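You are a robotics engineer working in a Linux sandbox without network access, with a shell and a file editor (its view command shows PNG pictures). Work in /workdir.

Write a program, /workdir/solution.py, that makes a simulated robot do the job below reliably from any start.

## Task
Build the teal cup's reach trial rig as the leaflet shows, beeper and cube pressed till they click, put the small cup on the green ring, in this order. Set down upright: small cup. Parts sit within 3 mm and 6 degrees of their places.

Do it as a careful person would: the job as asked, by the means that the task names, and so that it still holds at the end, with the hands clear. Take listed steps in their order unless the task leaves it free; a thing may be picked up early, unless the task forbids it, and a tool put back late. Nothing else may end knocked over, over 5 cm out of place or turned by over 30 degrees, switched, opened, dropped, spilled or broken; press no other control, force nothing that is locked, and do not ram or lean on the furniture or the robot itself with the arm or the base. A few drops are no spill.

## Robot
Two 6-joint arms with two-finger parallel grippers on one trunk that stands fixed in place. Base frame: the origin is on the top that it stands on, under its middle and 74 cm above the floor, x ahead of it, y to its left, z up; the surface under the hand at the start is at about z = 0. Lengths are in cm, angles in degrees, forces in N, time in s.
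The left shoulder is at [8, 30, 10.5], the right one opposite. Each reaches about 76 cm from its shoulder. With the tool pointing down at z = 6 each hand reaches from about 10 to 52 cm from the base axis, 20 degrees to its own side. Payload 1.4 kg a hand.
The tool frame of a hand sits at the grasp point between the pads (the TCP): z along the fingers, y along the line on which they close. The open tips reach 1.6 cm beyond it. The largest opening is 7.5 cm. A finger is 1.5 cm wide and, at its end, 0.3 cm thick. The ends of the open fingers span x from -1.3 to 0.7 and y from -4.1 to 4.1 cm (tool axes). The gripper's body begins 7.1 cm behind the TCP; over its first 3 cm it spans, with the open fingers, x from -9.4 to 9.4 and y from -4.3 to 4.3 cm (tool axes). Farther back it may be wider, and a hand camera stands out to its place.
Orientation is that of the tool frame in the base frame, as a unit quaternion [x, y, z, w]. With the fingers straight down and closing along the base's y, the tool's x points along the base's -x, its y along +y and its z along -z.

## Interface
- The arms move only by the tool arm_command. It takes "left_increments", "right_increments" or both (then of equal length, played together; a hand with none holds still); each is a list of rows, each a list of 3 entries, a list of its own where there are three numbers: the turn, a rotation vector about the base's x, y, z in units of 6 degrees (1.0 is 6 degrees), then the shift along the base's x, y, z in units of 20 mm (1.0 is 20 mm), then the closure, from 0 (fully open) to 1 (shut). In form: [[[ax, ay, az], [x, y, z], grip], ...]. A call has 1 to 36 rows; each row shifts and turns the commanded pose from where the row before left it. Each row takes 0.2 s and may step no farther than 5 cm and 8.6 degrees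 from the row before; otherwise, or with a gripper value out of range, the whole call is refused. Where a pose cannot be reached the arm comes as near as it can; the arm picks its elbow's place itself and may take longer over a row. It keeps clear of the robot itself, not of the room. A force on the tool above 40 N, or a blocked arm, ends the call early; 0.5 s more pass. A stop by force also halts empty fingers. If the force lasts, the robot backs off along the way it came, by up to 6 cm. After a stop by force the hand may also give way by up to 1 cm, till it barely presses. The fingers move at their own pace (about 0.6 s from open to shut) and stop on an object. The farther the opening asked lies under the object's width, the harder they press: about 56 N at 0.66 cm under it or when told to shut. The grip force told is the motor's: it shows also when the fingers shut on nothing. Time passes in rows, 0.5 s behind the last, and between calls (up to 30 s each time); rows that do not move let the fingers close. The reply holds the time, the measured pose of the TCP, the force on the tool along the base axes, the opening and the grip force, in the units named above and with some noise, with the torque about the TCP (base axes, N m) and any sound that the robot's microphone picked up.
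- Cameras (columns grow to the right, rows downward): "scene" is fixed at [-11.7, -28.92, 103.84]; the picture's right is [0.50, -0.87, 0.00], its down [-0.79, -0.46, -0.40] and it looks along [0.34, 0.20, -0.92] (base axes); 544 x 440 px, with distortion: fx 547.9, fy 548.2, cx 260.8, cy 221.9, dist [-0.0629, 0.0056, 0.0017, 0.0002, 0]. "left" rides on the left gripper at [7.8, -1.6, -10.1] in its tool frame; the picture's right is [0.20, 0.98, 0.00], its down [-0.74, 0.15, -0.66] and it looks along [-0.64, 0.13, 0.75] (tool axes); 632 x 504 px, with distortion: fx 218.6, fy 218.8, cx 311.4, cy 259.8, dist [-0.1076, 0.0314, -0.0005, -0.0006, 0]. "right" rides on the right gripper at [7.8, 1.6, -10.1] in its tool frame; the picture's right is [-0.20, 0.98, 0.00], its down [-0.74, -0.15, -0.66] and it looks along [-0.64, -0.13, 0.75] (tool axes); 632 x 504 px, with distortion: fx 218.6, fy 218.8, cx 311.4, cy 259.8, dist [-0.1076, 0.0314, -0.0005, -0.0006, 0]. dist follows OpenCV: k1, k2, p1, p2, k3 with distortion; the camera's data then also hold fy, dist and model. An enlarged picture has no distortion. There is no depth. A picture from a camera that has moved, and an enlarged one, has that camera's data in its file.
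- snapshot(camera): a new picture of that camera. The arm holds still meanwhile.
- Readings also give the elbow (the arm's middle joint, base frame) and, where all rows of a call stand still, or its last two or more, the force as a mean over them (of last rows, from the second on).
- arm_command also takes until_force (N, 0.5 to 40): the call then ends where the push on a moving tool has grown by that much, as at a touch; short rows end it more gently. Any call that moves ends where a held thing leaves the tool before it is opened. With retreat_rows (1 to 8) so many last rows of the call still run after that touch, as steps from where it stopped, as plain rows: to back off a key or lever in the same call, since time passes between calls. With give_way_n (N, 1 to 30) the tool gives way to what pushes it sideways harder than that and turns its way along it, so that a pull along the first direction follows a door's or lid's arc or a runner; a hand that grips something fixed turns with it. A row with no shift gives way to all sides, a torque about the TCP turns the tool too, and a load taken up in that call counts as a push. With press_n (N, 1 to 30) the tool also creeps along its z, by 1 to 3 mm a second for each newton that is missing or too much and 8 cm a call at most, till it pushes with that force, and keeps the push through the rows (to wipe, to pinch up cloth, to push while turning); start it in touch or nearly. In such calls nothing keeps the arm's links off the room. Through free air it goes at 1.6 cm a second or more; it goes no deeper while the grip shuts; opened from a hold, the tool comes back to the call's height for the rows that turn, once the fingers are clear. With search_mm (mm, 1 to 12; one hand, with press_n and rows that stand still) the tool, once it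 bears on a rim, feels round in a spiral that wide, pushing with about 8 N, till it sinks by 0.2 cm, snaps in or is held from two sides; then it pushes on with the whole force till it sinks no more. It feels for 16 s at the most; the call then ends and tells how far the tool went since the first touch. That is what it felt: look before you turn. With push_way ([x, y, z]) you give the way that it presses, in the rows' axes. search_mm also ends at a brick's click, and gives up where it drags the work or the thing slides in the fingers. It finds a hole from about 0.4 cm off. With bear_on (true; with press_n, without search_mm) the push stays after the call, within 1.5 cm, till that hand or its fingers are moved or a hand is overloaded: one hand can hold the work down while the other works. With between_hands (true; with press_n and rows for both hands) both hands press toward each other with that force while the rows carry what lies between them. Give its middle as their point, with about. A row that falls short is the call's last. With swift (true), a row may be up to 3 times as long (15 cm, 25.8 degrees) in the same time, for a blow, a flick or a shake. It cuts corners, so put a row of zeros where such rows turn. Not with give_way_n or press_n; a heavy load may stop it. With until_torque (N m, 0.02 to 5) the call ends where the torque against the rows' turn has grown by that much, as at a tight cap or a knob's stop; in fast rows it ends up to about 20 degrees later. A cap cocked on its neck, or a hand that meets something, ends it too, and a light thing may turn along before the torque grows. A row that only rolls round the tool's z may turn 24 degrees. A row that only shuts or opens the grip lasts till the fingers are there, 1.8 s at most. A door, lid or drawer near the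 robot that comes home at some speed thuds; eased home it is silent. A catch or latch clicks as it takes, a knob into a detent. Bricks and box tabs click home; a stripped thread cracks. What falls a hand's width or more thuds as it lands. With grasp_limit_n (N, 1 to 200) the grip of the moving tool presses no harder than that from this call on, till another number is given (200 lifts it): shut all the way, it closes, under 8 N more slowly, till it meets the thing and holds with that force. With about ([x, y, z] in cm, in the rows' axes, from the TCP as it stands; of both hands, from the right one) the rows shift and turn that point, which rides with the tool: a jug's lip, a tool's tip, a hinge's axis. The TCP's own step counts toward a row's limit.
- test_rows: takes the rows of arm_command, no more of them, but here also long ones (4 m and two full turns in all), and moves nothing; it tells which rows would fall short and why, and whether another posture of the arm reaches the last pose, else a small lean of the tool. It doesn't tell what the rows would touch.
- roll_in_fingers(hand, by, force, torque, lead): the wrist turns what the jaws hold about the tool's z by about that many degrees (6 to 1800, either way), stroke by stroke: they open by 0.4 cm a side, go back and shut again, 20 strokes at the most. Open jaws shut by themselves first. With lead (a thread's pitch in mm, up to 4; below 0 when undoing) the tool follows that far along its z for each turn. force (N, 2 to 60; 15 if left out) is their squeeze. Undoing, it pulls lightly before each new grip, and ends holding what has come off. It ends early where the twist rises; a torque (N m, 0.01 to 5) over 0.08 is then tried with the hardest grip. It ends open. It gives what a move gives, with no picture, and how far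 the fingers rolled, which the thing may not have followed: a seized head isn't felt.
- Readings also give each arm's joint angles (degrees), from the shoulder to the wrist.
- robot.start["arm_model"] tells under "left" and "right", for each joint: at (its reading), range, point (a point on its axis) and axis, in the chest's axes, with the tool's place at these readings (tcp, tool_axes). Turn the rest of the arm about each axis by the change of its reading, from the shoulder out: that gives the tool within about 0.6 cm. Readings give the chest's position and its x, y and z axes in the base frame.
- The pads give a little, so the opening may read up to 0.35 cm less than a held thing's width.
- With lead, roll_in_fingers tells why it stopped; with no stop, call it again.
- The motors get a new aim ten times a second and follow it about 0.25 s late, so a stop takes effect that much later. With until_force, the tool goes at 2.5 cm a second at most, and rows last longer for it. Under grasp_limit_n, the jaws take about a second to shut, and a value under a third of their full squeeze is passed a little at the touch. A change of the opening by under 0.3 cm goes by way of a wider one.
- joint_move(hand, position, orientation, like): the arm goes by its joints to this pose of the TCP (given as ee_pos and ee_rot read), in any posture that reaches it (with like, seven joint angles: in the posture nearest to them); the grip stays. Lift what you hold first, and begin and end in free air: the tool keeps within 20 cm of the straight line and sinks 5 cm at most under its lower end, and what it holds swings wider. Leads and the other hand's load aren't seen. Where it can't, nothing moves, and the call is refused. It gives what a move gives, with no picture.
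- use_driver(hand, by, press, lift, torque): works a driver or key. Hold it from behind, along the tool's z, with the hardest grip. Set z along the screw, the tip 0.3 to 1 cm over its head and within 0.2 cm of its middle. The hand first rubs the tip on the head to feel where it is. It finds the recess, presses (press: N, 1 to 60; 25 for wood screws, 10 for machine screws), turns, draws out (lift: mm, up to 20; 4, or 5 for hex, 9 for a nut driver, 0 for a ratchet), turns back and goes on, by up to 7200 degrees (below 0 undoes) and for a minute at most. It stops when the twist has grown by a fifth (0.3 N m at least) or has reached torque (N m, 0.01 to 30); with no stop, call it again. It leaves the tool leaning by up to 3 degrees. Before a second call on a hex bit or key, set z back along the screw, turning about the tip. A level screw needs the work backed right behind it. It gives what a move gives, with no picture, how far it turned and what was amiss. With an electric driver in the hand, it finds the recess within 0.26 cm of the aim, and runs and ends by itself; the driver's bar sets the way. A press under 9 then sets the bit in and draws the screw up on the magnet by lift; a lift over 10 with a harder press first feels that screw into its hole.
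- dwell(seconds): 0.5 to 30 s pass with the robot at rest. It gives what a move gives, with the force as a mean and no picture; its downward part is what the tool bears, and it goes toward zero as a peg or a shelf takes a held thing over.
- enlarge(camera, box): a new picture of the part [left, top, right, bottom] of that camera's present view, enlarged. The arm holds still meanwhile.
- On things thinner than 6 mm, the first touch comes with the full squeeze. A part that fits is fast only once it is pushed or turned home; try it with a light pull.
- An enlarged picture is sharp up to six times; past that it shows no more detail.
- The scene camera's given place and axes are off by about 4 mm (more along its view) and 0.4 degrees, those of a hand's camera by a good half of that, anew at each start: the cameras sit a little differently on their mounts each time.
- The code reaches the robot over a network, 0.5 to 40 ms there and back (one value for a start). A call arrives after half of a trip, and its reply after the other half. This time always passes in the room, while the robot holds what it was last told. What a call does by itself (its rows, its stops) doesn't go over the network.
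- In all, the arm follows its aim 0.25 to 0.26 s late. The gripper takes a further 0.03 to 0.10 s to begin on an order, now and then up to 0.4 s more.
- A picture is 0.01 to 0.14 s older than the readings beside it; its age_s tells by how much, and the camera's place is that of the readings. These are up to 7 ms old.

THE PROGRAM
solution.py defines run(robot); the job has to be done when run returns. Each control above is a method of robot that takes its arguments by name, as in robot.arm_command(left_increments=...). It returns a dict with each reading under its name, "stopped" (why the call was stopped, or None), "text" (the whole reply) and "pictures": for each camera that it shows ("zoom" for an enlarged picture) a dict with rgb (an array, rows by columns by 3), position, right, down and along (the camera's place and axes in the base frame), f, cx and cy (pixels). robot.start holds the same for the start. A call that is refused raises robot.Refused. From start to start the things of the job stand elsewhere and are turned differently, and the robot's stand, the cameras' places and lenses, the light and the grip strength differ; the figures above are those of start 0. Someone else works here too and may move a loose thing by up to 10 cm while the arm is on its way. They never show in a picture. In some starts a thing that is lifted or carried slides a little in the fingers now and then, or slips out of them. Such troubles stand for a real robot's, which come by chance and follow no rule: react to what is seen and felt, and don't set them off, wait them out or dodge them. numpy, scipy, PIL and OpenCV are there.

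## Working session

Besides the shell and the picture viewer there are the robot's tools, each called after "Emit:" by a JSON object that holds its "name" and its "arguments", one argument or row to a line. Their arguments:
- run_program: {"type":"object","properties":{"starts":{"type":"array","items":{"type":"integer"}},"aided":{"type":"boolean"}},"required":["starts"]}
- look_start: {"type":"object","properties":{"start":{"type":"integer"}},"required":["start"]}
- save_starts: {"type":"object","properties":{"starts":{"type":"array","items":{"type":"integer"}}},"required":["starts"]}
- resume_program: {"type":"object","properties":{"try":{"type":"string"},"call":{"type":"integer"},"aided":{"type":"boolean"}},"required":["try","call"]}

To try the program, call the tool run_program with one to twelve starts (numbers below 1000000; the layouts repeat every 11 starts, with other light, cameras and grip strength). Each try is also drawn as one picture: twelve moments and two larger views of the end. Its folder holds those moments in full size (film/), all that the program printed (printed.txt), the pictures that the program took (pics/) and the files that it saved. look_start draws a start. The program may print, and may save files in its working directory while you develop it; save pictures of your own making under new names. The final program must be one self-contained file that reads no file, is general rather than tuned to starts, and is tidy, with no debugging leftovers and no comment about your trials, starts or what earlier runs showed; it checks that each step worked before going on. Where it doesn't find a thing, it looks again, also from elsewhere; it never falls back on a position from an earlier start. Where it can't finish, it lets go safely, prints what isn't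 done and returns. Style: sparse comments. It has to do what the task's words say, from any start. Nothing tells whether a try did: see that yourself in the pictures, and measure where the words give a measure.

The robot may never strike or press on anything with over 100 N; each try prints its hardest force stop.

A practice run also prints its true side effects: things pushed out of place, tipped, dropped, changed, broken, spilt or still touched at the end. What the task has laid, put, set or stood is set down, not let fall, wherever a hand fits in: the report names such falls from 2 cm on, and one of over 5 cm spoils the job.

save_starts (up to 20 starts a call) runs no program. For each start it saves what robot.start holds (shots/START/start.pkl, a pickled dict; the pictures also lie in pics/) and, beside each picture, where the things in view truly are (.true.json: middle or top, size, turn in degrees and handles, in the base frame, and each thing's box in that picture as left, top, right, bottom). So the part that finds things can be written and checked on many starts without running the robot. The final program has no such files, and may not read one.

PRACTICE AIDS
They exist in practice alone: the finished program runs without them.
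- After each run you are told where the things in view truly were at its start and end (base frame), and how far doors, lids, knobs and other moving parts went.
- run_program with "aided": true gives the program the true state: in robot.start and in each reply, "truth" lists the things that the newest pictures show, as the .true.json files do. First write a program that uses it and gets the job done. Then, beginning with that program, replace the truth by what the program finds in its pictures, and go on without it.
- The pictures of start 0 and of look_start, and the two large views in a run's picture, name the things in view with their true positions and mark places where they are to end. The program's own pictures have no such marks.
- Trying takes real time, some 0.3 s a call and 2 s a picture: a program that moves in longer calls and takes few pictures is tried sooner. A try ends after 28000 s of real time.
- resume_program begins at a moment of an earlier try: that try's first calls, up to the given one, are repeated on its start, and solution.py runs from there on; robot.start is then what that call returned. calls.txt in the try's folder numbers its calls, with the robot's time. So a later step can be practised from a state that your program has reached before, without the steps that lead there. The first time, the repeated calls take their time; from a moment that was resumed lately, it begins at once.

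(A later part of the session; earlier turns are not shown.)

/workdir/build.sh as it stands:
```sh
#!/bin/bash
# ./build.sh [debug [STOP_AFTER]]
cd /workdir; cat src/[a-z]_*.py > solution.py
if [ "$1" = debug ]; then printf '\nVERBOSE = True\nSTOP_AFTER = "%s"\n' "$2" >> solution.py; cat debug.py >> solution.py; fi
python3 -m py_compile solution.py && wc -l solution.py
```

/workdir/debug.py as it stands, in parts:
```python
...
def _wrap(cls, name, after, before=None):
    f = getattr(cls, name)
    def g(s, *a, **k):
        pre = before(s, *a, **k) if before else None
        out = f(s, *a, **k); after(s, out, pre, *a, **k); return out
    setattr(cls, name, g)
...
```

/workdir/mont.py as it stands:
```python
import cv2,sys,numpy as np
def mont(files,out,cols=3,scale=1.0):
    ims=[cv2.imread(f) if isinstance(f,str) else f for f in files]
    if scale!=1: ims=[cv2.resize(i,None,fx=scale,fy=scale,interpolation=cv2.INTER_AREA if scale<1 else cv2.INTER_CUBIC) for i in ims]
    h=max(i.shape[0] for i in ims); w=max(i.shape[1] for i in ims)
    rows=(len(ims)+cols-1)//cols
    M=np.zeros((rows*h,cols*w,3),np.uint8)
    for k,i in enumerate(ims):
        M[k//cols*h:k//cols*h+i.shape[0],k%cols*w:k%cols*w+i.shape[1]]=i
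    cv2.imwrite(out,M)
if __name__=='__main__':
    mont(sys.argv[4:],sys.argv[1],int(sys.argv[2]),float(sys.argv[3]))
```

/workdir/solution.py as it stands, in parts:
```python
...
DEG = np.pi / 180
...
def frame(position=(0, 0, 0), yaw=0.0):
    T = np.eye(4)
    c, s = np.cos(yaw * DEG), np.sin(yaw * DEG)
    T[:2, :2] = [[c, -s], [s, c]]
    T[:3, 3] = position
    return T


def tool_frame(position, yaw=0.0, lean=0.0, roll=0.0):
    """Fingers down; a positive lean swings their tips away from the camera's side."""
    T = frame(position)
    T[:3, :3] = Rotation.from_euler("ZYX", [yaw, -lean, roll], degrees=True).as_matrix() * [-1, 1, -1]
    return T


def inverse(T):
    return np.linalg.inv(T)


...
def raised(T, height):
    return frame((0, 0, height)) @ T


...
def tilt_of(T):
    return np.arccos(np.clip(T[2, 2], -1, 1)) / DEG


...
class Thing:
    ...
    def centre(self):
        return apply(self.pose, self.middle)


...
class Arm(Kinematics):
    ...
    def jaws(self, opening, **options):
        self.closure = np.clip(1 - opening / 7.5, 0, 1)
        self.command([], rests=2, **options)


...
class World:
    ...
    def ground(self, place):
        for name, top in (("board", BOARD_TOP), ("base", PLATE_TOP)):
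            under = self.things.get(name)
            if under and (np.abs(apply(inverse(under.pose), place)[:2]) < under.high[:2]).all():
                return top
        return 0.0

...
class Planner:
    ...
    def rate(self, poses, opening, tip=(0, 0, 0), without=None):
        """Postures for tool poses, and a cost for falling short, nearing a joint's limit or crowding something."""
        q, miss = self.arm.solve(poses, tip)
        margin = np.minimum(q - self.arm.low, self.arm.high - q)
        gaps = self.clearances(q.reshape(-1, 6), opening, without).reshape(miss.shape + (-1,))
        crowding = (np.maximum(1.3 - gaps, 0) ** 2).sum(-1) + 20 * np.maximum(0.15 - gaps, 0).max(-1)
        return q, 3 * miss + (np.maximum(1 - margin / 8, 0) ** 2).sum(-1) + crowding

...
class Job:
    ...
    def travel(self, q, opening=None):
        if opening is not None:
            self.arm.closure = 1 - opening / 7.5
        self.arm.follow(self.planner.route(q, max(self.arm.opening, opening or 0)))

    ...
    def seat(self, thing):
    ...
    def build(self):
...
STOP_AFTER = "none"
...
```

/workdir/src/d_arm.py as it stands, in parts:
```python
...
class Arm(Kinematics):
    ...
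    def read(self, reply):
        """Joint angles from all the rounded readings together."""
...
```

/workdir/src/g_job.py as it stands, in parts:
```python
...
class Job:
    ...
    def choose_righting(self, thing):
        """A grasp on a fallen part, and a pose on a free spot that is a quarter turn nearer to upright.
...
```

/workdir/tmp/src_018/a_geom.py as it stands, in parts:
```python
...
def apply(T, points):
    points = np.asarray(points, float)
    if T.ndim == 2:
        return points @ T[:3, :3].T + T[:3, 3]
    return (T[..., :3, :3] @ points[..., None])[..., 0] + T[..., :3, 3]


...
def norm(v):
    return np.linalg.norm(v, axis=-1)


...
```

```bash
cd /workdir && cat src/g_job.py
```

```text
# ---------------------------------------------------------------- the job

@dataclass
class Part:
    grip_height: float      # of the pads above the underside
    width: float            # between the pads
    leans: tuple            # of the hand, the best liked first
    period: int             # the turn after which the part looks the same
    lift: float             # that frees it from where it stands
    slide: float            # between the pads that calls for a new grip; none for parts that would topple outside a holder
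    entry: float            # the height over its place at which it meets its seat
    force: float            # that brings it home; none if it is just set down
    clicks: bool = False
    squeeze: float = 200


PARTS = dict(
    beeper=Part(2.55, 3.92, (0, 10, -10), 15, 2.5, 0.7, 0.6, 10, clicks=True),
    post=Part(7.6, 2.0, (25, 15, 35, 5, -5), 90, 3.0, np.inf, 2.2, 10),
    screen=Part(5.0, 0.45, (15, 25, 5, -5, 35), 180, 3.2, np.inf, 8.8, 5),
    rail=Part(2.05, 2.85, (10, 0, 20, -10, 30), 180, 3.0, 0.7, 1.03, 12),
    cube=Part(2.3, 3.6, (15, 25, 5, 35, -5), 90, 3.0, 1.2, 1.2, 10, clicks=True),
    cup=Part(5.6, 6.6, (20, 30, 10, 0, 40, -10), 15, 3.5, 1.2, 0.55, 0, squeeze=18))
SURVEY = np.array([[22, y, 0] for y in (-30, -2, -52, 14)], float)
CLEAR = 3.5                 # the height of the grasp point over a part at which the fingertips are well clear of it
TURNING = 0.55              # the cost of mounting a part turned against the way it lies in the kit


class Job:
    def __init__(self, robot):
        self.robot, self.arm = robot, Arm(robot)
        self.world = World(robot, self.arm)
        self.planner, self.things = Planner(self.arm, self.world), self.world.things
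        self.sockets, self.done = {}, []
        self.origin = self.rest = self.turn = None

    # ---- moving and looking

    def park_left_arm(self):
        start = reading_pose(self.robot.start, "left")
        shoulder = frame((6, 30, 0))
        poses = [raised(start, 3 * k) for k in range(2)]
        poses += [shoulder @ frame(yaw=5 * k) @ inverse(shoulder) @ poses[-1] for k in range(1, 8)]
        self.robot.arm_command(left_increments=increments(np.array(poses), 0))

    def travel(self, q, opening=None):
        if opening is not None:
            self.arm.closure = 1 - opening / 7.5
        self.arm.follow(self.planner.route(q, max(self.arm.opening, opening or 0)))

    def look_at(self, spot, rank):
        self.travel(self.planner.viewpoints(spot)[rank])
        self.world.snapshot()

    def survey(self):
        """Finds the base, the board with the parts on it, and the cup."""
        world = self.world
        first = world.views[0]
        for rank in range(3):
            for spot in SURVEY:
                self.look_at(spot, rank)
                if first:
                    world.calibrate([first, world.views[0]])
                    first = None
                self.recognise()
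                if all(name in self.things for name in ("base", "board", "cup")):
                    return
        raise Trouble("not found: " + ", ".join(name for name in ("base", "board", "cup") if name not in self.things))

    def recognise(self):
        if "base" in self.things:
            self.world.confirm([self.things["base"]], {})
        for name in ("base", "board", "cup"):
            if name not in self.things:
                thing = Thing(name, frame((0, 0, 0)))
                parts = [Thing(n, frame((*at, BOARD_TOP)), carrier=thing) for n, at in KIT.items()] if name == "board" else []
                self.things.update({t.name: t for t in [thing] + parts})
                if not self.world.seek(thing, [part for part in parts if part.kind != "post"]):
                    for t in [thing] + parts:
                        del self.things[t.name]

    def find(self, thing):
        """Looks for a thing that isn't where it was: in the latest picture first, then from other places."""
        thing.carrier, thing.strayed = None, thing.kind not in ANCHORS
        looks = [(thing.centre, rank) for rank in range(3)] + [(spot, 0) for spot in SURVEY]
        while True:
            self.world.take_bearings(thing)
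            if self.world.seek(thing):
                return
            if not looks:
                raise Lost(f"the {thing.name} was not found")
            self.look_at(*looks.pop(0))

    def see_loose(self, thing):
        """Measures a part in the latest snapshot. False if it turned out to be elsewhere, or another way up."""
        world = self.world
        helpers = [t for t in self.things.values() if t is not thing and norm(t.place - thing.place) < 22 and t.kind != "cup"]
        own = {t: planar(0.05, 0.3) for t in helpers if t.kind not in ANCHORS}
        height, tilt = (0.2, 2.0) if thing.strayed else (0.03, 1.0 if thing.kind in ("post", "screen") else 0.3)
        own[thing] = spread([0.3, 0.3, height], [tilt, tilt, 2.0])
        if not world.confirm([thing], own, helpers, {thing: own[thing] * [3.5, 3.5, 2.5, 2.5, 2.5, 2.5]}):
            self.find(thing)
            return False
        world.enlarge(apply(thing.pose, hull_points(thing)))
        world.confirm([thing], {**own, thing: own[thing] * 0.4}, helpers, search=False)
        return not (thing.strayed and world.tell_faces(thing))

    def examine(self, thing):
        """Finds out from above how a part lies that has fallen or been moved."""
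        for rank in (0, 0, 1, 2, 3):
            self.look_at(thing.centre, rank)
            if self.see_loose(thing):
                break
        else:
            raise Trouble(f"the {thing.name} was not seen clearly")
        standing = self.world.standing(thing)
        if tilt_of(thing.pose) < 3 and norm(standing[:3, 3] - thing.place) < 0.35:
            thing.pose, thing.strayed = standing, False

    def see_held(self):
        """Measures the part in the hand, which may have slid."""
        world, held = self.world, self.world.held
        self.keep_hold()
        world.snapshot()
        world.follow_slide()
        return world.confirm([held], {held: world.in_hand()}, wider={held: world.in_hand(4)})

    def see_seat(self):
        """Measures the held part against the rig. False if the base had to be looked for elsewhere."""
        world, base, held = self.world, self.things["base"], self.world.held
        if not self.see_held():
            raise Trouble(f"the {held.name} is not seen in the hand")
        own = {t: self.play(t) for t in self.mounted}
        if not world.confirm([base], {**own, held: world.in_hand(0.5)}, [held, *self.mounted]):
            self.find(base)
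            return False
        foot = hull_points(held)
        foot = foot[foot[:, 2] < 2.5]
        world.enlarge(np.vstack([apply(held.pose, foot), apply(raised(held.pose, -2), foot)]))
        world.confirm([base, held], {**own, held: world.in_hand(0.6)}, self.mounted, search=False)
        return True

    @property
    def mounted(self):
        return [thing for thing in self.things.values() if thing.carrier is self.things["base"]]

    @staticmethod
    def play(thing):
        """How a mounted part may sit."""
        if thing.kind == "cup":
            return spread([0.15, 0.15, 0.01], 0.1)
        return spread(0.03, [0.6, 0.6, 1.0]) if thing.kind == "post" else spread([0.1, 0.1, 0.05], 0.5)

    # ---- where the parts belong

    def seat(self, thing):
        base = self.things["base"].pose
        if thing.kind in ("beeper", "cup"):
            return base @ frame((*(BEEPER_SEAT if thing.kind == "beeper" else CUP_SEAT), PLATE_TOP))
        if thing.kind == "post":
            return base @ frame((self.sockets[thing.name] * POST_X, POST_Y, PLATE_TOP))
        if thing.kind == "cube":
            return self.things["rail"].pose @ frame((0, 0, 1.8))
        left, right = (apply(self.things[name].pose, POST_LENGTH * UP) for name in sorted(self.sockets, key=self.sockets.get))
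        return frame((left + right) / 2 - PARTS[thing.kind].entry * UP, np.arctan2(*(right - left)[1::-1]) / DEG)

    # ---- picking up

    def choose_grasp(self, thing):
        """The tool's pose in the part's frame that suits both where it stands and where it goes."""
        part, seat = PARTS[thing.kind], self.seat(thing)
        grasps = np.array([[tool_frame((0, 0, part.grip_height), yaw, lean) @ frame((0.2, 0, 0))
                            for yaw in range(0, 360, part.period)] for lean in part.leans])
        opening, top = min(7.5, part.width + 2), thing.high[2] - part.grip_height + CLEAR
        q, there = self.planner.rate(thing.pose @ grasps, opening)
        there += 0.3 * self.planner.rate(raised(thing.pose, max(top, part.lift)) @ grasps, opening)[1]
        seated, here = self.planner.rate(seat @ grasps, opening - 0.6, without=thing)
        here += self.planner.rate(raised(seat, part.entry + 0.3) @ grasps, part.width, without=thing)[1]
        cost = there[:, :, None] + here[:, None, :] + np.abs(q[:, :, None, 5] - seated[:, None, :, 5]) / 300
        cost += (np.abs(q[..., 5]) / 300 + 0.15 * np.arange(len(part.leans))[:, None])[..., None]
        cost += TURNING * (thing.kind not in ROUND) * (1 - np.eye(grasps.shape[1]))
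        lean, yaw, _ = np.unravel_index(cost.argmin(), cost.shape)
        return grasps[lean, yaw]

    def choose_righting(self, thing):
        """A grasp on a fallen part, and a pose on a free spot that is a quarter turn nearer to upright.

        Where there is no room to lean the hand, the part is first moved into the open as it lies.
        """
        part, rate = PARTS[thing.kind], self.planner.rate
        opening, is_post = min(7.5, part.width + 2), thing.kind == "post"
        likes = np.array([thing.pose @ thing.tipped(end) @ frame(yaw=yaw)
                          for end in ((0, 180) if is_post else (0,)) for yaw in range(0, 360, part.period)])
        likes = likes[(np.abs(likes[:, 2, 1]) < np.abs(likes[:, 2, 1]).min() + 0.15) & (likes[:, 2, 0] < 0.15)]
        short = frame((0, 0, min(0, thing.middle[2] - 2, thing.high[0] - 2)))
        grasps = np.array([tool_frame(thing.middle, yaw, lean) @ short for yaw in (0, 180) for lean in range(-180, 180, 4)])
        picks = likes[:, None] @ grasps
        there = np.full(picks.shape[:2], np.inf)
        there[picks[..., 2, 2] < -0.6] = rate(picks[picks[..., 2, 2] < -0.6], opening)[1]
        places = np.array([frame(spot, yaw) for spot in self.planner.free_spots(thing) for yaw in range(0, 360, 30)])
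        spares = np.array((0,) if is_post else (0, 8, 16))      # degrees that the part tips by itself when let go

        def downward(tilt, limit=0.4):
            return (thing.at_rest(tilt) @ grasps)[:, 2, 2] < -limit

        lying, best = 180 if tilt_of(thing.pose) > 135 and not is_post else 90, (20.0, None, None, None)
        for tilt, penalty in ((lying - 90, 0), (lying, 5)):
            if tilt and penalty < best[0]:
                later = grasps[downward(tilt, 0.6) & downward(tilt - 90 + spares[-1])][::2]
                penalty += rate((places @ thing.at_rest(tilt))[:, None] @ later, opening, without=thing)[1].min(1)[:, None]
            rests = places[:, None] @ np.array([thing.at_rest(tilt + spare) for spare in spares])
            pick_cost = np.where(downward(tilt + spares[-1]), there.min(0), np.inf)
            for k in np.argsort(pick_cost)[:20]:
                if pick_cost[k] + np.min(penalty) + 1 < best[0]:
                    cost = pick_cost[k] + rate(rests @ grasps[k], opening, without=thing)[1] + spares / 10 + penalty
                    if cost.min() < best[0]:
                        best = cost.min(), likes[there[:, k].argmin()], grasps[k], rests.reshape(-1, 4, 4)[cost.argmin()]
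        _, like, grasp, rest = best
        if like is None:
            raise Lost(f"the {thing.name} lies where the hand cannot get at it")
        thing.pose = like
        return grasp, rest

    def scout(self, thing):
        """Looks at a part from high over its grasp, to learn the arm's errors there before the fingers come near."""
        self.travel(self.arm.solve(raised(thing.pose @ self.choose_grasp(thing), 11))[0])
        self.world.snapshot()
        self.world.take_bearings()

    def close_in(self, thing, grasp):
        """Brings the open fingers round a part. False if it wasn't where it had been seen."""
        arm, world = self.arm, self.world
        tolerance = spread([0.1, 0.1, 0.12], [0.8, 0.8, 1.0])

        def target(height=0.0):
            return raised(thing.pose if tilt_of(thing.pose) > 7 else frame(thing.place, yaw_of(thing.pose)), height) @ grasp

        above = thing.top + CLEAR - target()[2, 3]
        self.travel(arm.solve(target(above))[0], min(7.5, PARTS[thing.kind].width + 2.2))
        world.snapshot()
        if not self.see_loose(thing):
            return False
        arm.straight(target(above - 1.4))
        arm.settle(target(above - 1.4), (0, 0, 0), 2 * tolerance, 3)
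        arm.straight(target())
        world.snapshot()
        if not world.confirm([thing], {thing: planar(0.15, 1.0)}, [self.things["board"]]):
            arm.straight(raised(arm.now, above))
            return False
        arm.settle(target(), (0, 0, 0), tolerance, 4)
        return True

    def pick(self, thing):
        """Takes a part into the hand, having first set it upright if it has fallen over."""
        arm, world, part = self.arm, self.world, PARTS[thing.kind]
        for _ in range(8):
            arm.clicked, self.turn = False, None
            if world.held:
                self.put_down(self.rest, None)
            if thing.strayed:
                self.examine(thing)
            grasp, self.rest = self.choose_righting(thing) if tilt_of(thing.pose) > 25 else (self.choose_grasp(thing), None)
            if not self.close_in(thing, grasp):
                continue
            self.origin = thing.pose, thing.carrier
            height = max(part.lift, part.entry + 1.5) if norm(self.offset(thing)[:2]) < 1.2 else part.lift
            world.take(thing, grasp)
            arm.jaws(0, grasp_limit_n=part.squeeze)
            if not (self.is_held() and self.lift(thing, height)):
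                self.release(self.origin[1])
            elif self.rest is None:
                return
        raise Trouble(f"the {thing.name} could not be picked up")

    def lift(self, thing, height):
        """Lifts a gripped part clear. False if it slid too far for a safe hold and was set down again."""
        arm, floor, first, rise = self.arm, self.origin[0][2, 3], self.tip, 0.0
        for _ in range(3):
            arm.straight(raised(arm.now, height - rise), stride=1.0)
            self.see_held()
            rise = thing.place[2] - floor
            if norm(self.tip - first) > PARTS[thing.kind].slide:
                arm.straight(raised(arm.now, -rise), stride=1.0, free=False)
                self.world.carry()
                rise = thing.place[2] - floor
                if rise < 0.3:
                    return False
            elif rise > height - 0.6:
                break
        return True

    def is_held(self):
        width = PARTS[self.world.held.kind].width
        return abs(self.arm.opening - width) < min(0.45, width / 2)

    def keep_hold(self):
        if not self.is_held():
            raise Trouble(f"the {self.world.held.name} has left the fingers")

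    def put_down(self, pose, carrier):
        """Sets the held part down at a pose that is not on the rig."""
        arm, world, thing = self.arm, self.world, self.world.held
        above = raised(pose, PARTS[thing.kind].lift)
        self.travel(arm.solve(above @ inverse(world.grip), self.tip)[0])
        self.see_held()
        world.take_bearings()
        arm.settle(above @ inverse(world.grip), self.tip, 2 * self.tolerance(thing), 3)
        arm.straight(raised(pose, -0.25) @ inverse(world.grip), self.tip, stride=0.8, free=False)
        self.release(carrier)

    def release(self, carrier):
        arm, thing = self.arm, self.world.held
        self.world.leave(carrier)
        arm.jaws(min(7.5, max(arm.opening, PARTS[thing.kind].width) + 1.4))
        arm.straight(raised(arm.now, thing.top + CLEAR - arm.now[2, 3]), stride=1.0)

    # ---- putting in place

    def choose_turn(self, thing):
        """Which of the part's like turns on its seat suits the arm best."""
        part, tip = PARTS[thing.kind], self.world.grip[:3, 3]
        turns = np.array([frame(yaw=yaw) for yaw in range(0, 360, part.period)])
        poses = self.seat(thing) @ turns @ inverse(self.world.grip)
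        held, self.world.held = self.world.held, None
        q, cost = self.planner.rate(poses, min(7.5, part.width + 1.4), tip, without=thing)
        cost += self.planner.rate(raised(poses, part.entry + 0.3), part.width, tip, without=thing)[1]
        self.world.held = held
        cost[1:] += TURNING * (thing.kind not in ROUND)
        return turns[(cost + np.abs(q[:, 5] - self.arm.q[5]) / 300).argmin()]

    def offset(self, thing):
        """How far a part is from its place, in the axes of that place."""
        self.world.carry()
        return apply(inverse(self.seat(thing)), thing.place)

    def over_seat(self, height, shift=(0, 0)):
        """The tool's pose that puts the held part so high over its place."""
        return self.seat(self.world.held) @ frame((*shift, height)) @ self.turn @ inverse(self.world.grip)

    @property
    def tip(self):
        return self.world.grip[:3, 3]

    @staticmethod
    def tolerance(thing):
        if thing.kind in ROUND:
            return spread([0.045, 0.045, 0.12] if thing.kind == "beeper" else [0.07, 0.07, 0.15], [1.2, 1.2, 12])
        return spread([0.045, 0.045, 0.12], [0.7, 0.7, 0.35 if thing.kind in ("screen", "rail") else 1.0])

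    def line_up(self, thing, shift):
        """Brings the held part just over its seat and measures it there."""
        arm, entry, tolerance = self.arm, PARTS[thing.kind].entry, self.tolerance(thing)
        for _ in range(8):
            if self.has_clicked(thing):
                return
            if norm(self.offset(thing)[:2]) > 1.5 or self.turn is None:
                self.turn = self.choose_turn(thing)
                self.travel(arm.solve(self.over_seat(entry + 2.0), self.tip)[0])
                self.see_seat()
                continue
            arm.straight(self.over_seat(entry + 0.35), self.tip, stride=1.0)
            arm.settle(self.over_seat(entry + 0.3), self.tip, 2 * tolerance, 3)
            if self.see_seat() and norm(self.offset(thing)[:2]) < 0.5 and self.offset(thing)[2] > entry - 0.1:
                arm.settle(self.over_seat(entry + 0.25, shift), self.tip, tolerance)
                return
        raise Trouble(f"the {thing.name} could not be lined up")

    def insert(self, thing, shift):
        """Lowers the held part in stages and presses it home, unless it catches on something."""
        arm, part = self.arm, PARTS[thing.kind]
        first = max(part.entry - 0.7, 0)
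        for height in np.linspace(first, 0, int(np.ceil(first / 2.8)) + 1):
            if self.has_clicked(thing):
                break
            if height == first:
                arm.nudge(self.over_seat(height, shift), self.tip, self.tolerance(thing) * [1, 1, 1, 2, 2, 1], free=False)
            else:
                arm.straight(self.over_seat(height), self.tip, stride=0.8, free=False)
            for force in (4, 8):
                if self.offset(thing)[2] > height + 0.25:
                    arm.push(-force * UP, self.tip)
            if self.offset(thing)[2] > height + 0.3 and not arm.clicked:
                break
        if arm.clicked or self.offset(thing)[2] < 0.3:
            for force in (part.force / 2, part.force, 18, 26, 34):
                if force <= part.force or part.clicks and not arm.clicked:
                    arm.push(-force * UP, self.tip)
        arm.push(-1 * UP, self.tip)
        return self.has_clicked(thing) if part.clicks else self.see_seat() and self.is_home(thing)

    def set_down(self, thing):
        """Lowers a part that has no seat to guide it until it just touches, and centres it there."""
        arm = self.arm
        arm.straight(self.over_seat(0.2), self.tip, stride=0.8)
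        for attempt in range(5):
            arm.settle(self.over_seat(0.15), self.tip, self.tolerance(thing))
            if not self.see_seat():
                return False
            if self.is_home(thing, 0.11 + 0.02 * attempt):
                return True
        return False

    def place(self, thing):
        arm, part = self.arm, PARTS[thing.kind]
        self.turn = None
        for attempt in range(8):
            shift = 0.08 * (attempt > 1) * np.array([np.cos(2.4 * attempt), np.sin(2.4 * attempt)])
            self.line_up(thing, shift)
            if self.insert(thing, shift) if part.force else self.set_down(thing):
                return self.release(self.things["base"])
            self.keep_hold()
            arm.straight(raised(arm.now, max(0, part.entry + 0.5 - self.offset(thing)[2])), stride=1.0, free=False)
        raise Trouble(f"the {thing.name} did not go into its place")

    def is_home(self, thing, slack=0.3):
        if norm(self.offset(thing)[:2]) > slack or tilt_of(thing.pose) > 5:
            return False
        foot = hull_points(thing)
        return apply(inverse(self.seat(thing)) @ thing.pose, foot[foot[:, 2] == thing.low[2]])[:, 2].max() < 0.4

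    def is_near(self, thing):
        offset = self.offset(thing)
        return self.turn is not None and norm(offset[:2]) < 1.2 and offset[2] < PARTS[thing.kind].entry + 3.5

    def has_clicked(self, thing):
        self.arm.clicked &= PARTS[thing.kind].clicks and self.is_near(thing)
        return self.arm.clicked

    def see_mounted(self, thing):
        """Measures a part that has been let go of in its place, from other sides too if need be."""
        world, base = self.world, self.things["base"]
        offset = self.offset(thing)
        thing.pose = self.seat(thing) @ frame((*offset[:2] * (thing.kind == "cup"), 0)) @ self.turn
        own = {t: self.play(t) for t in self.mounted}
        world.unsettle("base", 0.1, 0.5)
        world.snapshot()
        for rank in range(3):
            if world.confirm([base, thing], own, self.mounted, {thing: 4 * own[thing]}):
                return self.is_home(thing, 0.25)
            self.look_at(thing.place, rank)
            if not world.confirm([base], {}):
                world.seek(base)
        return False

    def recover(self, thing):
        """Gets the hand into free air. A part that has left it is taken to be right below, until it is seen."""
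        if self.world.held and (self.has_clicked(thing) or not self.is_held()):
            near = self.is_near(thing)
            self.release(self.things["base"] if near else None)
            if not near:
                thing.pose, thing.strayed = self.world.standing(thing), True
        else:
            self.arm.back_off(3)

    def mount(self, thing):
        for _ in range(6):
            try:
                if thing not in self.mounted:
                    if not self.world.held or self.rest is not None:
                        self.pick(thing)
                    self.place(thing)
                clicked, seen = self.has_clicked(thing), self.see_mounted(thing)
                if clicked if PARTS[thing.kind].clicks else seen:
                    return
                thing.carrier, thing.strayed = None, thing.strayed or not seen
            except Trouble as trouble:
                print(f"{trouble}; trying again")
                self.recover(thing)
        raise Trouble(f"the {thing.name} could not be put in its place")

    # ---- the whole job

    def assign_sockets(self):
        """The post nearer to the base goes first, into the socket that lies farther from the board."""
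        base, board = self.things["base"], self.things["board"]
        posts = sorted(("post 1", "post 2"), key=lambda name: norm(self.things[name].place - base.place))
        far = -np.sign(apply(inverse(base.pose), board.place)[0])
        self.sockets = {posts[0]: far, posts[1]: -far}

    def build(self):
        self.park_left_arm()
        self.survey()
        self.assign_sockets()
        self.scout(self.things["beeper"])
        for name in ("beeper", *self.sockets, "screen", "rail", "cube", "cup"):
            self.mount(self.things[name])
            self.done.append(name)

    def withdraw(self):
        """Puts back whatever is still held, and takes the hand away from the rig."""
        if self.world.held:
            self.put_down(*self.origin)
        self.travel(self.planner.viewpoints(self.things["base"].place + 8 * UP)[0])


def run(robot):
    job = Job(robot)
    for stage in (job.build, job.withdraw):
        try:
            stage()
        except (Trouble, Lost, robot.Refused) as trouble:
            print(f"Stopped: {trouble}.")
    left = [name for name in (*KIT, "cup") if name not in job.done]
    print("Not in place: " + ", ".join(left) if left else "The rig is built and the cup is on its ring.")
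```

```bash
cd /workdir && cat dev.py t29.py t38.py sec.sh stat.py
```

```text
import glob,json,pickle,os,time,sys
for f in sorted(glob.glob('/workdir/src/[a-z]_*.py')): exec(compile(open(f).read(),f,'exec'))
from mont import mont
np.set_printoptions(precision=2,suppress=True,linewidth=170)
def loadpic(f):
    f=f[:-4] if f.endswith('.png') else f
    P=json.load(open(f+'.json')); P['rgb']=cv2.imread(f+'.png')[:,:,::-1].copy(); return P
NAMES={'trial base':'base','slotted post':'post','orange screen':'screen','top rail':'rail','marker cube':'cube','blue beeper':'beeper','small cup':'cup'}
def truth_things(tr):
    out={}
    for t in tr:
        if t['name'] in NAMES:
            n=NAMES[t['name']]
            if n=='post': n='post 2' if 'post 1' in out else 'post 1'
            out[n]=Thing(n,frame([*t['centre'][:2],t['foot_top_z'][0]],t['yaw']))
    if all(k in out for k in KIT):
        A=np.array([KIT[k] for k in KIT]); B=np.array([out[k].place[:2] for k in KIT]); a=A-A.mean(0); b=B-B.mean(0)
        yaw=np.arctan2((a[:,0]*b[:,1]-a[:,1]*b[:,0]).sum(),(a*b).sum())/DEG
        T=frame((0,0,0),yaw); T[:2,3]=B.mean(0)-T[:2,:2]@A.mean(0); out['board']=Thing('board',T)
    return out
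def draw(fit,k=0,s=1,outs=None):
    v=fit.views[k]; im=cv2.resize(v.rgb[:,:,::-1].astype('u1'),None,fx=s,fy=s,interpolation=cv2.INTER_CUBIC)
    for o in (fit.found if outs is None else outs):
        if o.view is v:
            good=(o.quality>0.3)&(np.abs(o.error())<1.2) if hasattr(o,'quality') else np.ones(len(o.pixels),bool)
            for p,g in zip(o.pixels,good):
                cv2.circle(im,tuple(np.rint(((p+.5)*s-.5)*16).astype(int)),16 if s==1 else 22,(0,255,0) if g else (255,0,255),-1,cv2.LINE_AA,4)
    return im
def meas(r,h='right'):
    T=np.eye(4); T[:3,3]=r[h+'_ee_pos']; T[:3,:3]=Rotation.from_quat(r[h+'_ee_rot']).as_matrix(); return T
def shots_of(d):
    log=pickle.load(open(d+'/log.pkl','rb')); files=sorted(f for f in glob.glob(d+'/pics/*.png') if '/000_' not in f)
    out=[]; k=0
    for tag,cmd,r,p in log[1:]:
        if tag=='go': last=r
        if tag in('snap','zoom'):
            P=loadpic(files[k]); k+=1
            if tag=='snap': out.append(dict(r=last,cmd=cmd,views=[View(P)],truth=r.get('truth')))
            else: out[-1]['views'].append(View(P))
    return log[0][2],out

class FakeRobot:
    def __init__(s,start): s.start=start
def looks(d):
    """(call, world, truth) for each snapshot of a debug run."""
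    LOG,st=pickle.load(open(d+'/log.pkl','rb')); st['pictures']={'right':loadpic(d+'/pics/000_right')}; truth=None
    files=sorted(f for f in glob.glob(d+'/pics/*.png') if '/000_' not in f)
    shots=[e for e in LOG if e[0] in('snapshot','enlarge')]
    if len(files)!=len(shots): print('pictures',len(files),'calls',len(shots))
    k=-1
    for e in LOG:
        if e[0] in('snapshot','enlarge'): k+=1
        if e[0]=='snapshot': truth=e[2].get('truth')
        if e[0]=='world':
            c,s=e[1],e[2]
            def make(c=c,s=s,k=k):
                r=FakeRobot(st); a=Arm(r); a.q=s['q']; a.error=s['error'].copy(); a.opening=s['opening']; w=World(r,a); w.covariance=s['cov'].copy(); w.eye=s['eye']
                w.things={n:Thing(n,p) for n,(p,_) in s['things'].items()}
                for n,(_,by) in s['things'].items(): w.things[n].carrier=w.things.get(by,by)
                w.held=w.things.get(s['held']); w.grip=s['grip']; w.views=[View(loadpic(files[k]))]
                w.zooms=[View(loadpic(files[k+1]))] if k+1<len(files) and 'zoom' in files[k+1] else []
                return w
            yield c,s,make,truth
from dev import *
for n in range(11):
    st=pickle.load(open(f'shots/{n}/start.pkl','rb')); tr=[]
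    for cam in ('scene','left','right'):
        J=json.load(open(f'shots/{n}/pics/000_{cam}.true.json')); J=J if isinstance(J,list) else J['things']
        for t in J:
            if 'centre' in t and not any(u['name']==t['name'] and u['centre']==t['centre'] for u in tr): tr.append(t)
    job=Job(FakeRobot(st)); job.things.update(truth_things(tr)); out=[]
    if 'board' not in job.things or 'cup' not in job.things or 'base' not in job.things: print(n,list(job.things)); continue
    job.assign_sockets()
    for name in ("beeper", *job.sockets, "screen", "rail", "cube", "cup"):
        thing=job.things[name]; part=PARTS[thing.kind]; g=job.choose_grasp(thing)
        q,miss=job.arm.solve(thing.pose@g); a=job.planner.clearances(q[None],min(7.5,part.width+2.2),thing)[0]
        job.arm.q=q; job.world.take(thing,g); job.turn=job.choose_turn(thing); T=job.over_seat(0); job.world.held=None
        q2,m2=job.arm.solve(T,job.tip); b=job.planner.clearances(q2[None],min(7.5,part.width+1.4),thing)[0]
        q3,m3=job.arm.solve(raised(T,part.entry+.3),job.tip)
        out.append(f'{name[:2]} l{-np.arcsin(g[2,0])/DEG:.0f} {a.min():.1f}/{b.min():.1f}'+(f'!{max(miss,m2,m3):.1f}' if max(miss,m2,m3)>.1 else ''))
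        thing.pose=job.seat(thing)@job.turn; thing.carrier=job.things['base']
    print(n,' | '.join(out))
# offline: righting plans for random fallen poses
from dev import *
rng=np.random.default_rng(int(sys.argv[1]))
def layout(n):
    st=pickle.load(open(f'shots/{n}/start.pkl','rb')); tr=[]
    for cam in ('scene','left','right'):
        J=json.load(open(f'shots/{n}/pics/000_{cam}.true.json')); J=J if isinstance(J,list) else J['things']
        for t in J:
            if 'centre' in t and not any(u['name']==t['name'] and u['centre']==t['centre'] for u in tr): tr.append(t)
    job=Job(FakeRobot(st)); job.things.update(truth_things(tr)); job.assign_sockets(); return job
ORDER=lambda job:("beeper", *job.sockets, "screen", "rail", "cube", "cup")
for n in map(int,sys.argv[2:]):
    out=[]
    for idx,tilt in ((0,180),(0,90),(1,90),(2,90),(5,90),(5,180),(6,90)):
        job=layout(n); names=ORDER(job)
        for name in names[:idx]: job.things[name].pose=job.seat(job.things[name])
        t=job.things[names[idx]]; a,b=t.place.copy(),job.seat(t)[:3,3]
        for _ in range(200):
            p=a+rng.uniform(.15,1)*(b-a)+rng.normal(size=3)*3; p[2]=job.world.ground(p); t.pose=frame(p,rng.uniform(0,360))@t.at_rest(tilt)
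            H=apply(t.pose,hull_points(t))+[0,0,.05]
            if all(not (np.abs(apply(inverse(T),H))<h).all(1).any() for T,h,_ in zip(*job.planner.boxes(t))): break
        t0=time.time(); txt=f'{t.kind[:3]}{tilt}'
        try:
          for step in range(4):
            g,rest=job.choose_righting(t); w=PARTS[t.kind].width
            q,m=job.arm.solve(t.pose@g); c=job.planner.clearances(q[None],min(7.5,w+2.2),t)[0].min(); q2,m2=job.arm.solve(rest@g); c2=job.planner.clearances(q2[None],min(7.5,w+1.4),t)[0].min()
            L=lambda T:-np.arcsin(T[2,0])/DEG
            txt+=f' {L(t.pose@g):.0f}>{L(rest@g):.0f}'+(f'c{min(c,c2):.1f}' if min(c,c2)<.2 else '')+(f'm{max(m,m2):.1f}' if max(m,m2)>.2 else '')
            k=round((tilt_of(rest)-8)/90)*90
            if k==0: break
            t.pose=frame((*apply(rest,t.middle)[:2],job.world.ground(apply(rest,t.middle))),np.arctan2(-rest[0,1],rest[1,1])/DEG)@t.at_rest(k)
        except Lost: txt+=f' LOST {t.centre.round()}'
        out.append(txt+f' {time.time()-t0:.0f}s')
    print(n,' | '.join(out),flush=True)
#!/bin/bash
# sec.sh run from to
sed -n "/== $2/,/== $3/p" /workdir/runs/$1/debug.txt | grep -v '^     grip.*XX' | sed 's/ lead \[[^]]*\]//; s/ dcam.*//; s/ [a-z]*\( [12]\)\?:[0-9.]*\/[0-9]\b//g; s/ err .*//; s/  */ /g; s/\[ /[/g; s/ at \[[^]]*\]//; s/grip \[[^]]*\] d \[[^]]*\]/ ->/; s/beeper:[^ ]* //; s/ w [0-9.]* / /' | cut -c1-130
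import sys,re,glob
for d in sorted(sum((glob.glob('/workdir/runs/'+a+'*') for a in sys.argv[1:]),[])):
    f=d+'/debug.txt'
    try: T=open(f).read()
    except: T=open(d+'/printed.txt').read()
    out=[]
    for sec in T.split('== ')[1:]:
        if sec.startswith('place'):
            name=sec.split(' call')[0][6:]; m=re.search(r'placed [a-z]+ ?\d? ?\[([^\]]*)\]',sec)
            z=float(m.group(1).split()[2]) if m else float('nan')
            out.append(f"{name[:4]}:v{len(re.findall(r'fit.* v2',sec))}n{sec.count('] nudge')}i{sec.count('inserted')}{'s' if 'snap' in sec else ''}/{z:.2f}")
    print(d.split('/')[-1],' '.join(out))
```

```bash
cd /workdir && ./build.sh && OMP_NUM_THREADS=1 timeout 500 python3 t29.py 2>&1 | tail -80
```

```text
1700 solution.py
0 be l-0 0.9/0.5 | po l25 2.1/3.7 | po l25 3.6/1.3 | sc l15 3.2/1.3 | ra l10 0.4/2.1 | cu l15 0.6/1.1 | cu l40 4.0/1.8
1 be l-0 0.9/0.5 | po l25 2.1/3.7 | po l35 3.4/3.8 | sc l25 1.2/1.6 | ra l10 0.4/2.1 | cu l15 0.6/1.1 | cu l-0 4.0/0.9
2 be l-0 0.9/0.5 | po l25 2.0/3.7 | po l35 3.3/3.8 | sc l25 2.9/1.6 | ra l10 0.4/2.1 | cu l5 0.7/1.1 | cu l-0 3.4/0.9
3 be l-0 0.9/0.5 | po l25 1.5/3.7 | po l25 3.4/1.3 | sc l15 3.2/1.3 | ra l-0 0.4/2.1 | cu l15 0.6/1.1 | cu l40 4.0/1.8
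4 be l-0 0.9/0.5 | po l25 2.1/3.7 | po l35 3.3/3.8 | sc l25 3.2/1.6 | ra l10 0.4/2.1 | cu l15 0.6/1.1 | cu l40 4.0/1.3
5 be l-0 0.9/0.5 | po l25 1.5/3.7 | po l25 3.4/1.3 | sc l15 3.1/1.3 | ra l-0 0.4/2.1 | cu l15 0.6/1.1 | cu l40 4.0/1.4
6 be l-0 0.9/0.5 | po l25 2.1/3.7 | po l25 3.5/1.3 | sc l15 3.2/1.3 | ra l10 0.4/2.1 | cu l15 0.6/1.1 | cu l40 4.0/1.8
7 be l-0 0.9/0.5 | po l25 1.5/3.7 | po l25 3.8/3.5 | sc l15 2.5/1.3 | ra l-0 0.4/2.1 | cu l15 0.6/1.1 | cu l40 4.0/1.8
8 be l-0 0.9/0.5 | po l25 1.6/3.7 | po l25 3.6/1.3 | sc l15 3.2/1.3 | ra l-0 0.4/2.1 | cu l15 0.6/1.1 | cu l40 4.0/1.4
9 be l-0 0.9/0.5 | po l25 1.5/3.7 | po l25 3.5/1.3 | sc l15 3.2/1.3 | ra l-0 0.4/2.1 | cu l15 0.6/1.1 | cu l40 4.0/1.8
10 be l-0 0.9/0.5 | po l25 2.0/3.7 | po l35 3.5/3.8 | sc l25 3.2/1.6 | ra l10 0.4/2.1 | cu l15 0.6/1.1 | cu l40 3.3/1.8
```

```bash
cd /workdir && python3 - <<'E'
import re
p='src/g_job.py'; s=open(p).read()
s=s.replace('''    def choose_righting(self, thing):
        """A grasp on a fallen part, and a pose on a free spot that is a quarter turn nearer to upright.

        Where there is no room to lean the hand, the part is first moved into the open as it lies.
        """''','''    def choose_righting(self, thing):
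        """A grasp on a fallen part, and a pose on a free spot that is a quarter turn nearer to upright.

        Where there is no room to lean the hand, the part is first moved into the open as it lies.
        """''')
s=s.replace('''        for tilt, penalty in ((lying - 90, 0), (lying, 5)):
''','''        in_the_open = self.rest is not None and norm(apply(self.rest, thing.middle) - thing.centre) < 1.5
        for tilt, penalty in ((lying - 90, 0), (lying, 12 if in_the_open else 5)):
''')
open(p,'w').write(s)
E
sed -i 's/g,rest=job.choose_righting(t);/g,rest=job.choose_righting(t); job.rest=rest;/' t38.py
./build.sh debug none; OMP_NUM_THREADS=1 timeout 500 python3 t38.py 1 8
```

```text
1803 solution.py
8 bee180 40>-34 -26>48c-0.0 12s | bee90 -26>48 3s | pos90 -26>64c0.2 1s | pos90 30>-60 1s | cub90 38>-36 6s | cub180 -24>50 -26>48 13s | cup90 38>-44 1s
```

Emit:
{"name": "run_program", "arguments": {
  "starts": [115,118,121,122],
  "aided": true
}}

```text
start 115: the program ran to its end; ended at 400 s after 225 calls; force stops 0; side effects: none; picture: runs/020_start115/film.png
truly, at the start (base frame, cm): trial base middle [21.8, -34.9, 1.8], turned -94.0 degrees; slotted post middle [20.3, 7.8, 6.3], turned -98.0 degrees; slotted post middle [19.4, 1.4, 6.3], turned -98.0 degrees; orange screen middle [25.5, -1.6, 4.6], turned -98.0 degrees; top rail middle [12.3, 1.4, 2.3], turned -98.0 degrees; marker cube middle [18.6, -4.1, 2.6], turned -98.0 degrees; blue beeper middle [17.6, -10.5, 2.0], turned -98.0 degrees; small cup middle [25.4, -57.1, 4.1], turned -130.0 degrees; green ring top [19.0, -38.7, 1.4], turned -94.0 degrees; foam windscreen middle [42.0, -21.7, 3.7], turned -26.0 degrees; microphone middle [47.5, -24.4, 2.8], turned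 -26.0 degrees; microphone mute button middle [50.6, -26.0, 4.3], slid to -0.0 (shut 0.0, open 0.2); blue wooden block middle [28.0, 30.0, 2.0], turned -93.0 degrees; yellow wooden block middle [33.0, 19.0, 2.0], turned -76.0 degrees; cereal bowl middle [52.0, 37.0, 3.4], turned -90.0 degrees; red wooden block middle [23.0, 22.0, 2.0], turned -110.0 degrees
truly, at the end (base frame, cm): trial base middle [21.8, -34.9, 1.8], turned -94.0 degrees; slotted post middle [27.8, -27.4, 6.9], turned -94.0 degrees; slotted post middle [26.6, -43.3, 6.9], turned 176.0 degrees; orange screen middle [27.2, -35.3, 7.4], turned 86.0 degrees; top rail middle [27.2, -35.4, 12.9], turned -94.0 degrees; marker cube middle [27.2, -35.4, 15.0], turned 86.0 degrees; blue beeper middle [20.2, -28.8, 2.6], turned -125.0 degrees; small cup middle [18.9, -38.6, 5.5], turned -96.0 degrees; green ring top [19.0, -38.7, 1.4], turned -94.0 degrees; yellow corn tub middle [23.0, 52.0, 2.8], turned -60.0 degrees; green wooden block middle [22.0, 40.0, 2.0], turned -59.0 degrees; blue wooden block middle [28.0, 30.0, 2.0], turned -93.0 degrees; cereal bowl middle [52.0, 37.0, 3.4], turned -90.0 degrees; grey tray middle [47.0, 63.0, 1.8], turned 0.0 degrees; red wooden block middle [23.0, 22.0, 2.0], turned -110.0 degrees; yellow wooden block middle [33.0, 19.0, 2.0], turned -76.0 degrees
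truly, parts that move: microphone mute button slides from 0 (shut) to 2 (open) mm: -0 at the start, -0 to -0 on the way, -0 at the end
OK    !! SCAN 138 rail 0.3

start 118: the program ran to its end; ended at 386 s after 213 calls; force stops 0; side effects: none; picture: runs/020_start118/film.png
truly, at the start (base frame, cm): trial base middle [23.4, -36.0, 1.8], turned -92.0 degrees; slotted post middle [22.3, 5.3, 6.3], turned -102.0 degrees; slotted post middle [21.0, -1.1, 6.3], turned -102.0 degrees; orange screen middle [27.0, -4.4, 4.6], turned -102.0 degrees; top rail middle [14.0, -0.7, 2.3], turned -102.0 degrees; marker cube middle [19.9, -6.5, 2.6], turned -102.0 degrees; blue beeper middle [18.6, -12.8, 2.0], turned -102.0 degrees; small cup middle [23.9, -56.7, 4.1], turned -82.0 degrees; green ring top [20.8, -39.9, 1.4], turned -92.0 degrees; foam windscreen middle [42.0, -21.7, 3.7], turned -26.0 degrees; microphone middle [47.5, -24.4, 2.8], turned -26.0 degrees; microphone mute button middle [50.6, -26.0, 4.3], slid to -0.0 (shut 0.0, open 0.2); blue wooden block middle [28.0, 30.0, 2.0], turned -93.0 degrees; yellow wooden block middle [33.0, 19.0, 2.0], turned -76.0 degrees; cereal bowl middle [52.0, 37.0, 3.4], turned -90.0 degrees; red wooden block middle [23.0, 22.0, 2.0], turned -110.0 degrees
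truly, at the end (base frame, cm): trial base middle [23.5, -36.0, 1.8], turned -92.0 degrees; slotted post middle [29.2, -28.1, 6.9], turned -92.0 degrees; slotted post middle [28.7, -44.1, 6.9], turned -92.0 degrees; orange screen middle [28.9, -36.2, 7.4], turned 88.0 degrees; top rail middle [28.9, -36.2, 12.9], turned -92.0 degrees; marker cube middle [28.9, -36.2, 15.0], turned 88.0 degrees; blue beeper middle [21.6, -29.9, 2.6], turned -138.0 degrees; small cup middle [20.9, -39.9, 5.5], turned -65.0 degrees; green ring top [20.8, -39.9, 1.4], turned -92.0 degrees; yellow corn tub middle [23.0, 52.0, 2.8], turned -60.0 degrees; green wooden block middle [22.0, 40.0, 2.0], turned -59.0 degrees; grey tray middle [47.0, 63.0, 1.8], turned 0.0 degrees; blue wooden block middle [28.0, 30.0, 2.0], turned -93.0 degrees; cereal bowl middle [52.0, 37.0, 3.4], turned -90.0 degrees; red wooden block middle [23.0, 22.0, 2.0], turned -110.0 degrees; yellow wooden block middle [33.0, 19.0, 2.0], turned -76.0 degrees
truly, parts that move: microphone mute button slides from 0 (shut) to 2 (open) mm: -0 at the start, -0 to -0 on the way, -0 at the end
OK    !! SCAN 134 rail 0.3
   !! MOVED 152 marker cube [19.9 -6.5  2.6] -> [ 16.2 -10.9   2.6] -107.0 0
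   !! find cube
   !! look_at 153
   !! SCAN 200 cup 0.6

start 121: the program ran to its end; ended at 391 s after 217 calls; force stops 0; side effects: none; picture: runs/020_start121/film.png
truly, at the start (base frame, cm): trial base middle [25.5, -19.3, 1.8], turned -93.0 degrees; slotted post middle [24.1, 17.8, 6.3], turned -102.0 degrees; slotted post middle [22.8, 11.4, 6.3], turned -102.0 degrees; orange screen middle [28.8, 8.1, 4.6], turned -102.0 degrees; top rail middle [15.8, 11.8, 2.3], turned -102.0 degrees; marker cube middle [21.7, 6.0, 2.6], turned -102.0 degrees; blue beeper middle [20.4, -0.3, 2.0], turned -102.0 degrees; small cup middle [27.1, -42.5, 4.1], turned -129.0 degrees; green ring top [22.8, -23.1, 1.4], turned -93.0 degrees; yellow wooden block middle [33.0, 29.0, 2.0], turned -76.0 degrees; red tomato tub middle [45.9, -42.2, 4.1], turned -41.0 degrees; blue wooden block middle [28.0, 40.0, 2.0], turned -93.0 degrees; trial rig leaflet middle [53.0, 16.5, 13.3], turned -90.0 degrees; microphone mute button middle [50.6, -16.0, 4.3], slid to -0.0 (shut 0.0, open 0.2); microphone middle [47.5, -14.4, 2.8], turned -26.0 degrees; red wooden block middle [23.0, 32.0, 2.0], turned -110.0 degrees
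truly, at the end (base frame, cm): trial base middle [25.5, -19.3, 1.8], turned -93.0 degrees; slotted post middle [31.4, -11.6, 6.9], turned -93.0 degrees; slotted post middle [30.6, -27.6, 6.9], turned -93.0 degrees; orange screen middle [31.0, -19.5, 7.4], turned -93.0 degrees; top rail middle [31.0, -19.6, 12.9], turned -93.0 degrees; marker cube middle [31.0, -19.6, 15.0], turned -93.0 degrees; blue beeper middle [23.8, -13.2, 2.6], turned -122.0 degrees; small cup middle [22.9, -23.1, 5.5], turned -86.0 degrees; green ring top [22.8, -23.1, 1.4], turned -93.0 degrees; blue wooden block middle [28.0, 40.0, 2.0], turned -93.0 degrees; green wooden block middle [22.0, 50.0, 2.0], turned -59.0 degrees; yellow corn tub middle [23.0, 62.0, 2.8], turned -60.0 degrees; cereal bowl middle [52.0, 47.0, 3.4], turned -90.0 degrees; yellow wooden block middle [33.0, 29.0, 2.0], turned -76.0 degrees; red wooden block middle [23.0, 32.0, 2.0], turned -110.0 degrees; foam windscreen middle [42.0, -11.7, 3.7], turned -26.0 degrees
truly, parts that move: microphone mute button slides from 0 (shut) to 2 (open) mm: -0 at the start, -0 to -0 on the way, -0 at the end
OK

start 122: the program ran to its end; ended at 412 s after 247 calls; force stops 0; side effects: none; picture: runs/020_start122/film.png
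truly, at the start (base frame, cm): trial base middle [23.2, -21.1, 1.8], turned -74.0 degrees; slotted post middle [29.8, 17.3, 6.3], turned -86.0 degrees; slotted post middle [30.2, 10.8, 6.3], turned -86.0 degrees; orange screen middle [36.9, 9.3, 4.6], turned -86.0 degrees; top rail middle [23.3, 9.3, 2.3], turned -86.0 degrees; marker cube middle [30.6, 5.3, 2.6], turned -86.0 degrees; blue beeper middle [31.1, -1.2, 2.0], turned -86.0 degrees; small cup middle [20.4, -47.5, 4.1], turned -128.0 degrees; green ring top [21.9, -25.7, 1.4], turned -74.0 degrees; yellow wooden block middle [33.0, 29.0, 2.0], turned -76.0 degrees; red tomato tub middle [43.0, -43.1, 4.1], turned -16.0 degrees; blue wooden block middle [28.0, 40.0, 2.0], turned -93.0 degrees; trial rig leaflet middle [53.0, 16.5, 13.3], turned -90.0 degrees; microphone mute button middle [50.6, -16.0, 4.3], slid to -0.0 (shut 0.0, open 0.2); microphone middle [47.5, -14.4, 2.8], turned -26.0 degrees; red wooden block middle [23.0, 32.0, 2.0], turned -110.0 degrees
truly, at the end (base frame, cm): trial base middle [23.2, -21.1, 1.8], turned -74.0 degrees; slotted post middle [26.3, -11.9, 6.9], turned -164.0 degrees; slotted post middle [30.7, -27.4, 6.9], turned -74.0 degrees; orange screen middle [28.5, -19.8, 7.4], turned -74.0 degrees; top rail middle [28.5, -19.6, 12.9], turned -74.0 degrees; marker cube middle [28.5, -19.6, 15.0], turned -74.0 degrees; blue beeper middle [19.7, -15.9, 2.6], turned -87.0 degrees; small cup middle [21.9, -25.6, 5.5], turned -12.0 degrees; green ring top [21.9, -25.7, 1.4], turned -74.0 degrees; blue wooden block middle [28.0, 40.0, 2.0], turned -93.0 degrees; green wooden block middle [22.0, 50.0, 2.0], turned -59.0 degrees; yellow corn tub middle [23.0, 62.0, 2.8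], turned -60.0 degrees; cereal bowl middle [52.0, 47.0, 3.4], turned -90.0 degrees; red wooden block middle [23.0, 32.0, 2.0], turned -110.0 degrees; yellow wooden block middle [33.0, 29.0, 2.0], turned -76.0 degrees; foam windscreen middle [42.0, -11.7, 3.7], turned -26.0 degrees
truly, parts that move: microphone mute button slides from 0 (shut) to 2 (open) mm: -0 at the start, -0 to -0 on the way, -0 at the end
OK    !! SCAN 139 screen 0.6
```

```bash
cd /workdir && cat > inject.py <<'E'

# ================= FAULT INJECTION (practice only)
_rng = np.random.default_rng(); _count = {}
_place = Job.place
def place(s, thing):
    k = _count[thing.kind] = _count.get(thing.kind, 0) + 1
    if k <= DROPS.get(thing.kind, 0):
        arm, world = s.arm, s.world
        a, b = thing.place.copy(), s.seat(thing)[:3, 3]
        for _ in range(300):
            p = a + _rng.uniform(0.1, 0.9) * (b - a) + _rng.normal(size=3) * 2
            p[2] = world.ground(p) + _rng.uniform(2, 4.5) + 1.0
            T = arm.now @ frame(s.tip); yaw = np.arctan2(-T[0, 1], T[1, 1]) / DEG + _rng.normal() * 20
            tilt = _rng.uniform(*TILTS.get(thing.kind, (50, 75)))
            pose = frame(p, yaw) @ tool_frame((0, 0, 0), 0, -np.arcsin(inverse(world.grip)[2, 0]) / DEG + tilt * _rng.choice([1, 1, -1])) @ frame(-apply(world.grip, thing.middle))
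            pose = raised(pose, thing.middle[2] * np.cos(tilt * DEG))
            q, cost = s.planner.rate(pose[None], 7.5)
            if cost[0] < 0.5: break
        s.travel(q[0]); print('   !! DROP', thing.name, STATE['call'], p.round(1), round(tilt))
        arm.jaws(7.5); arm.jaws(0)
    _place(s, thing)
Job.place = place
def _true(t):
    names = dict(post='slotted post', screen='orange screen', rail='top rail', cube='marker cube', beeper='blue beeper', cup='small cup')
    c = [u for u in STATE['truth'] or [] if u['name'] == names[t.kind]]
    if not c: return None
    u = min(c, key=lambda u: norm(np.array(u['centre']) - t.centre)); return u['centre'], u.get('yaw'), u.get('tilt')
_wrap(Job, 'examine', lambda s, out, pre, t: print('   !! EXAM', STATE['call'], t.name, t.centre.round(1), round(tilt_of(t.pose)), t.strayed, 'true', _true(t)))
_wrap(Job, 'choose_righting', lambda s, out, pre, t: print('   !! RIGHT', round(-np.arcsin((t.pose @ out[0])[2, 0]) / DEG), '>', round(-np.arcsin((out[1] @ out[0])[2, 0]) / DEG), 'at', out[1][:3, 3].round(), 'tilt', round(tilt_of(out[1]))))
E
cat > build.sh <<'E'
#!/bin/bash
# ./build.sh [debug [STOP_AFTER [DROPS-dict [TILTS-dict]]]]
cd /workdir; cat src/[a-z]_*.py > solution.py
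if [ "$1" = debug ]; then printf '\nVERBOSE = True\nSTOP_AFTER = "%s"\n' "$2" >> solution.py; cat debug.py >> solution.py; fi
if [ -n "$3" ]; then printf '\nDROPS = dict(%s)\nTILTS = dict(%s)\n' "$3" "$4" >> solution.py; cat inject.py >> solution.py; fi
python3 -m py_compile solution.py && wc -l solution.py
E
./build.sh debug beeper "beeper=3"
```

```text
1835 solution.py
```

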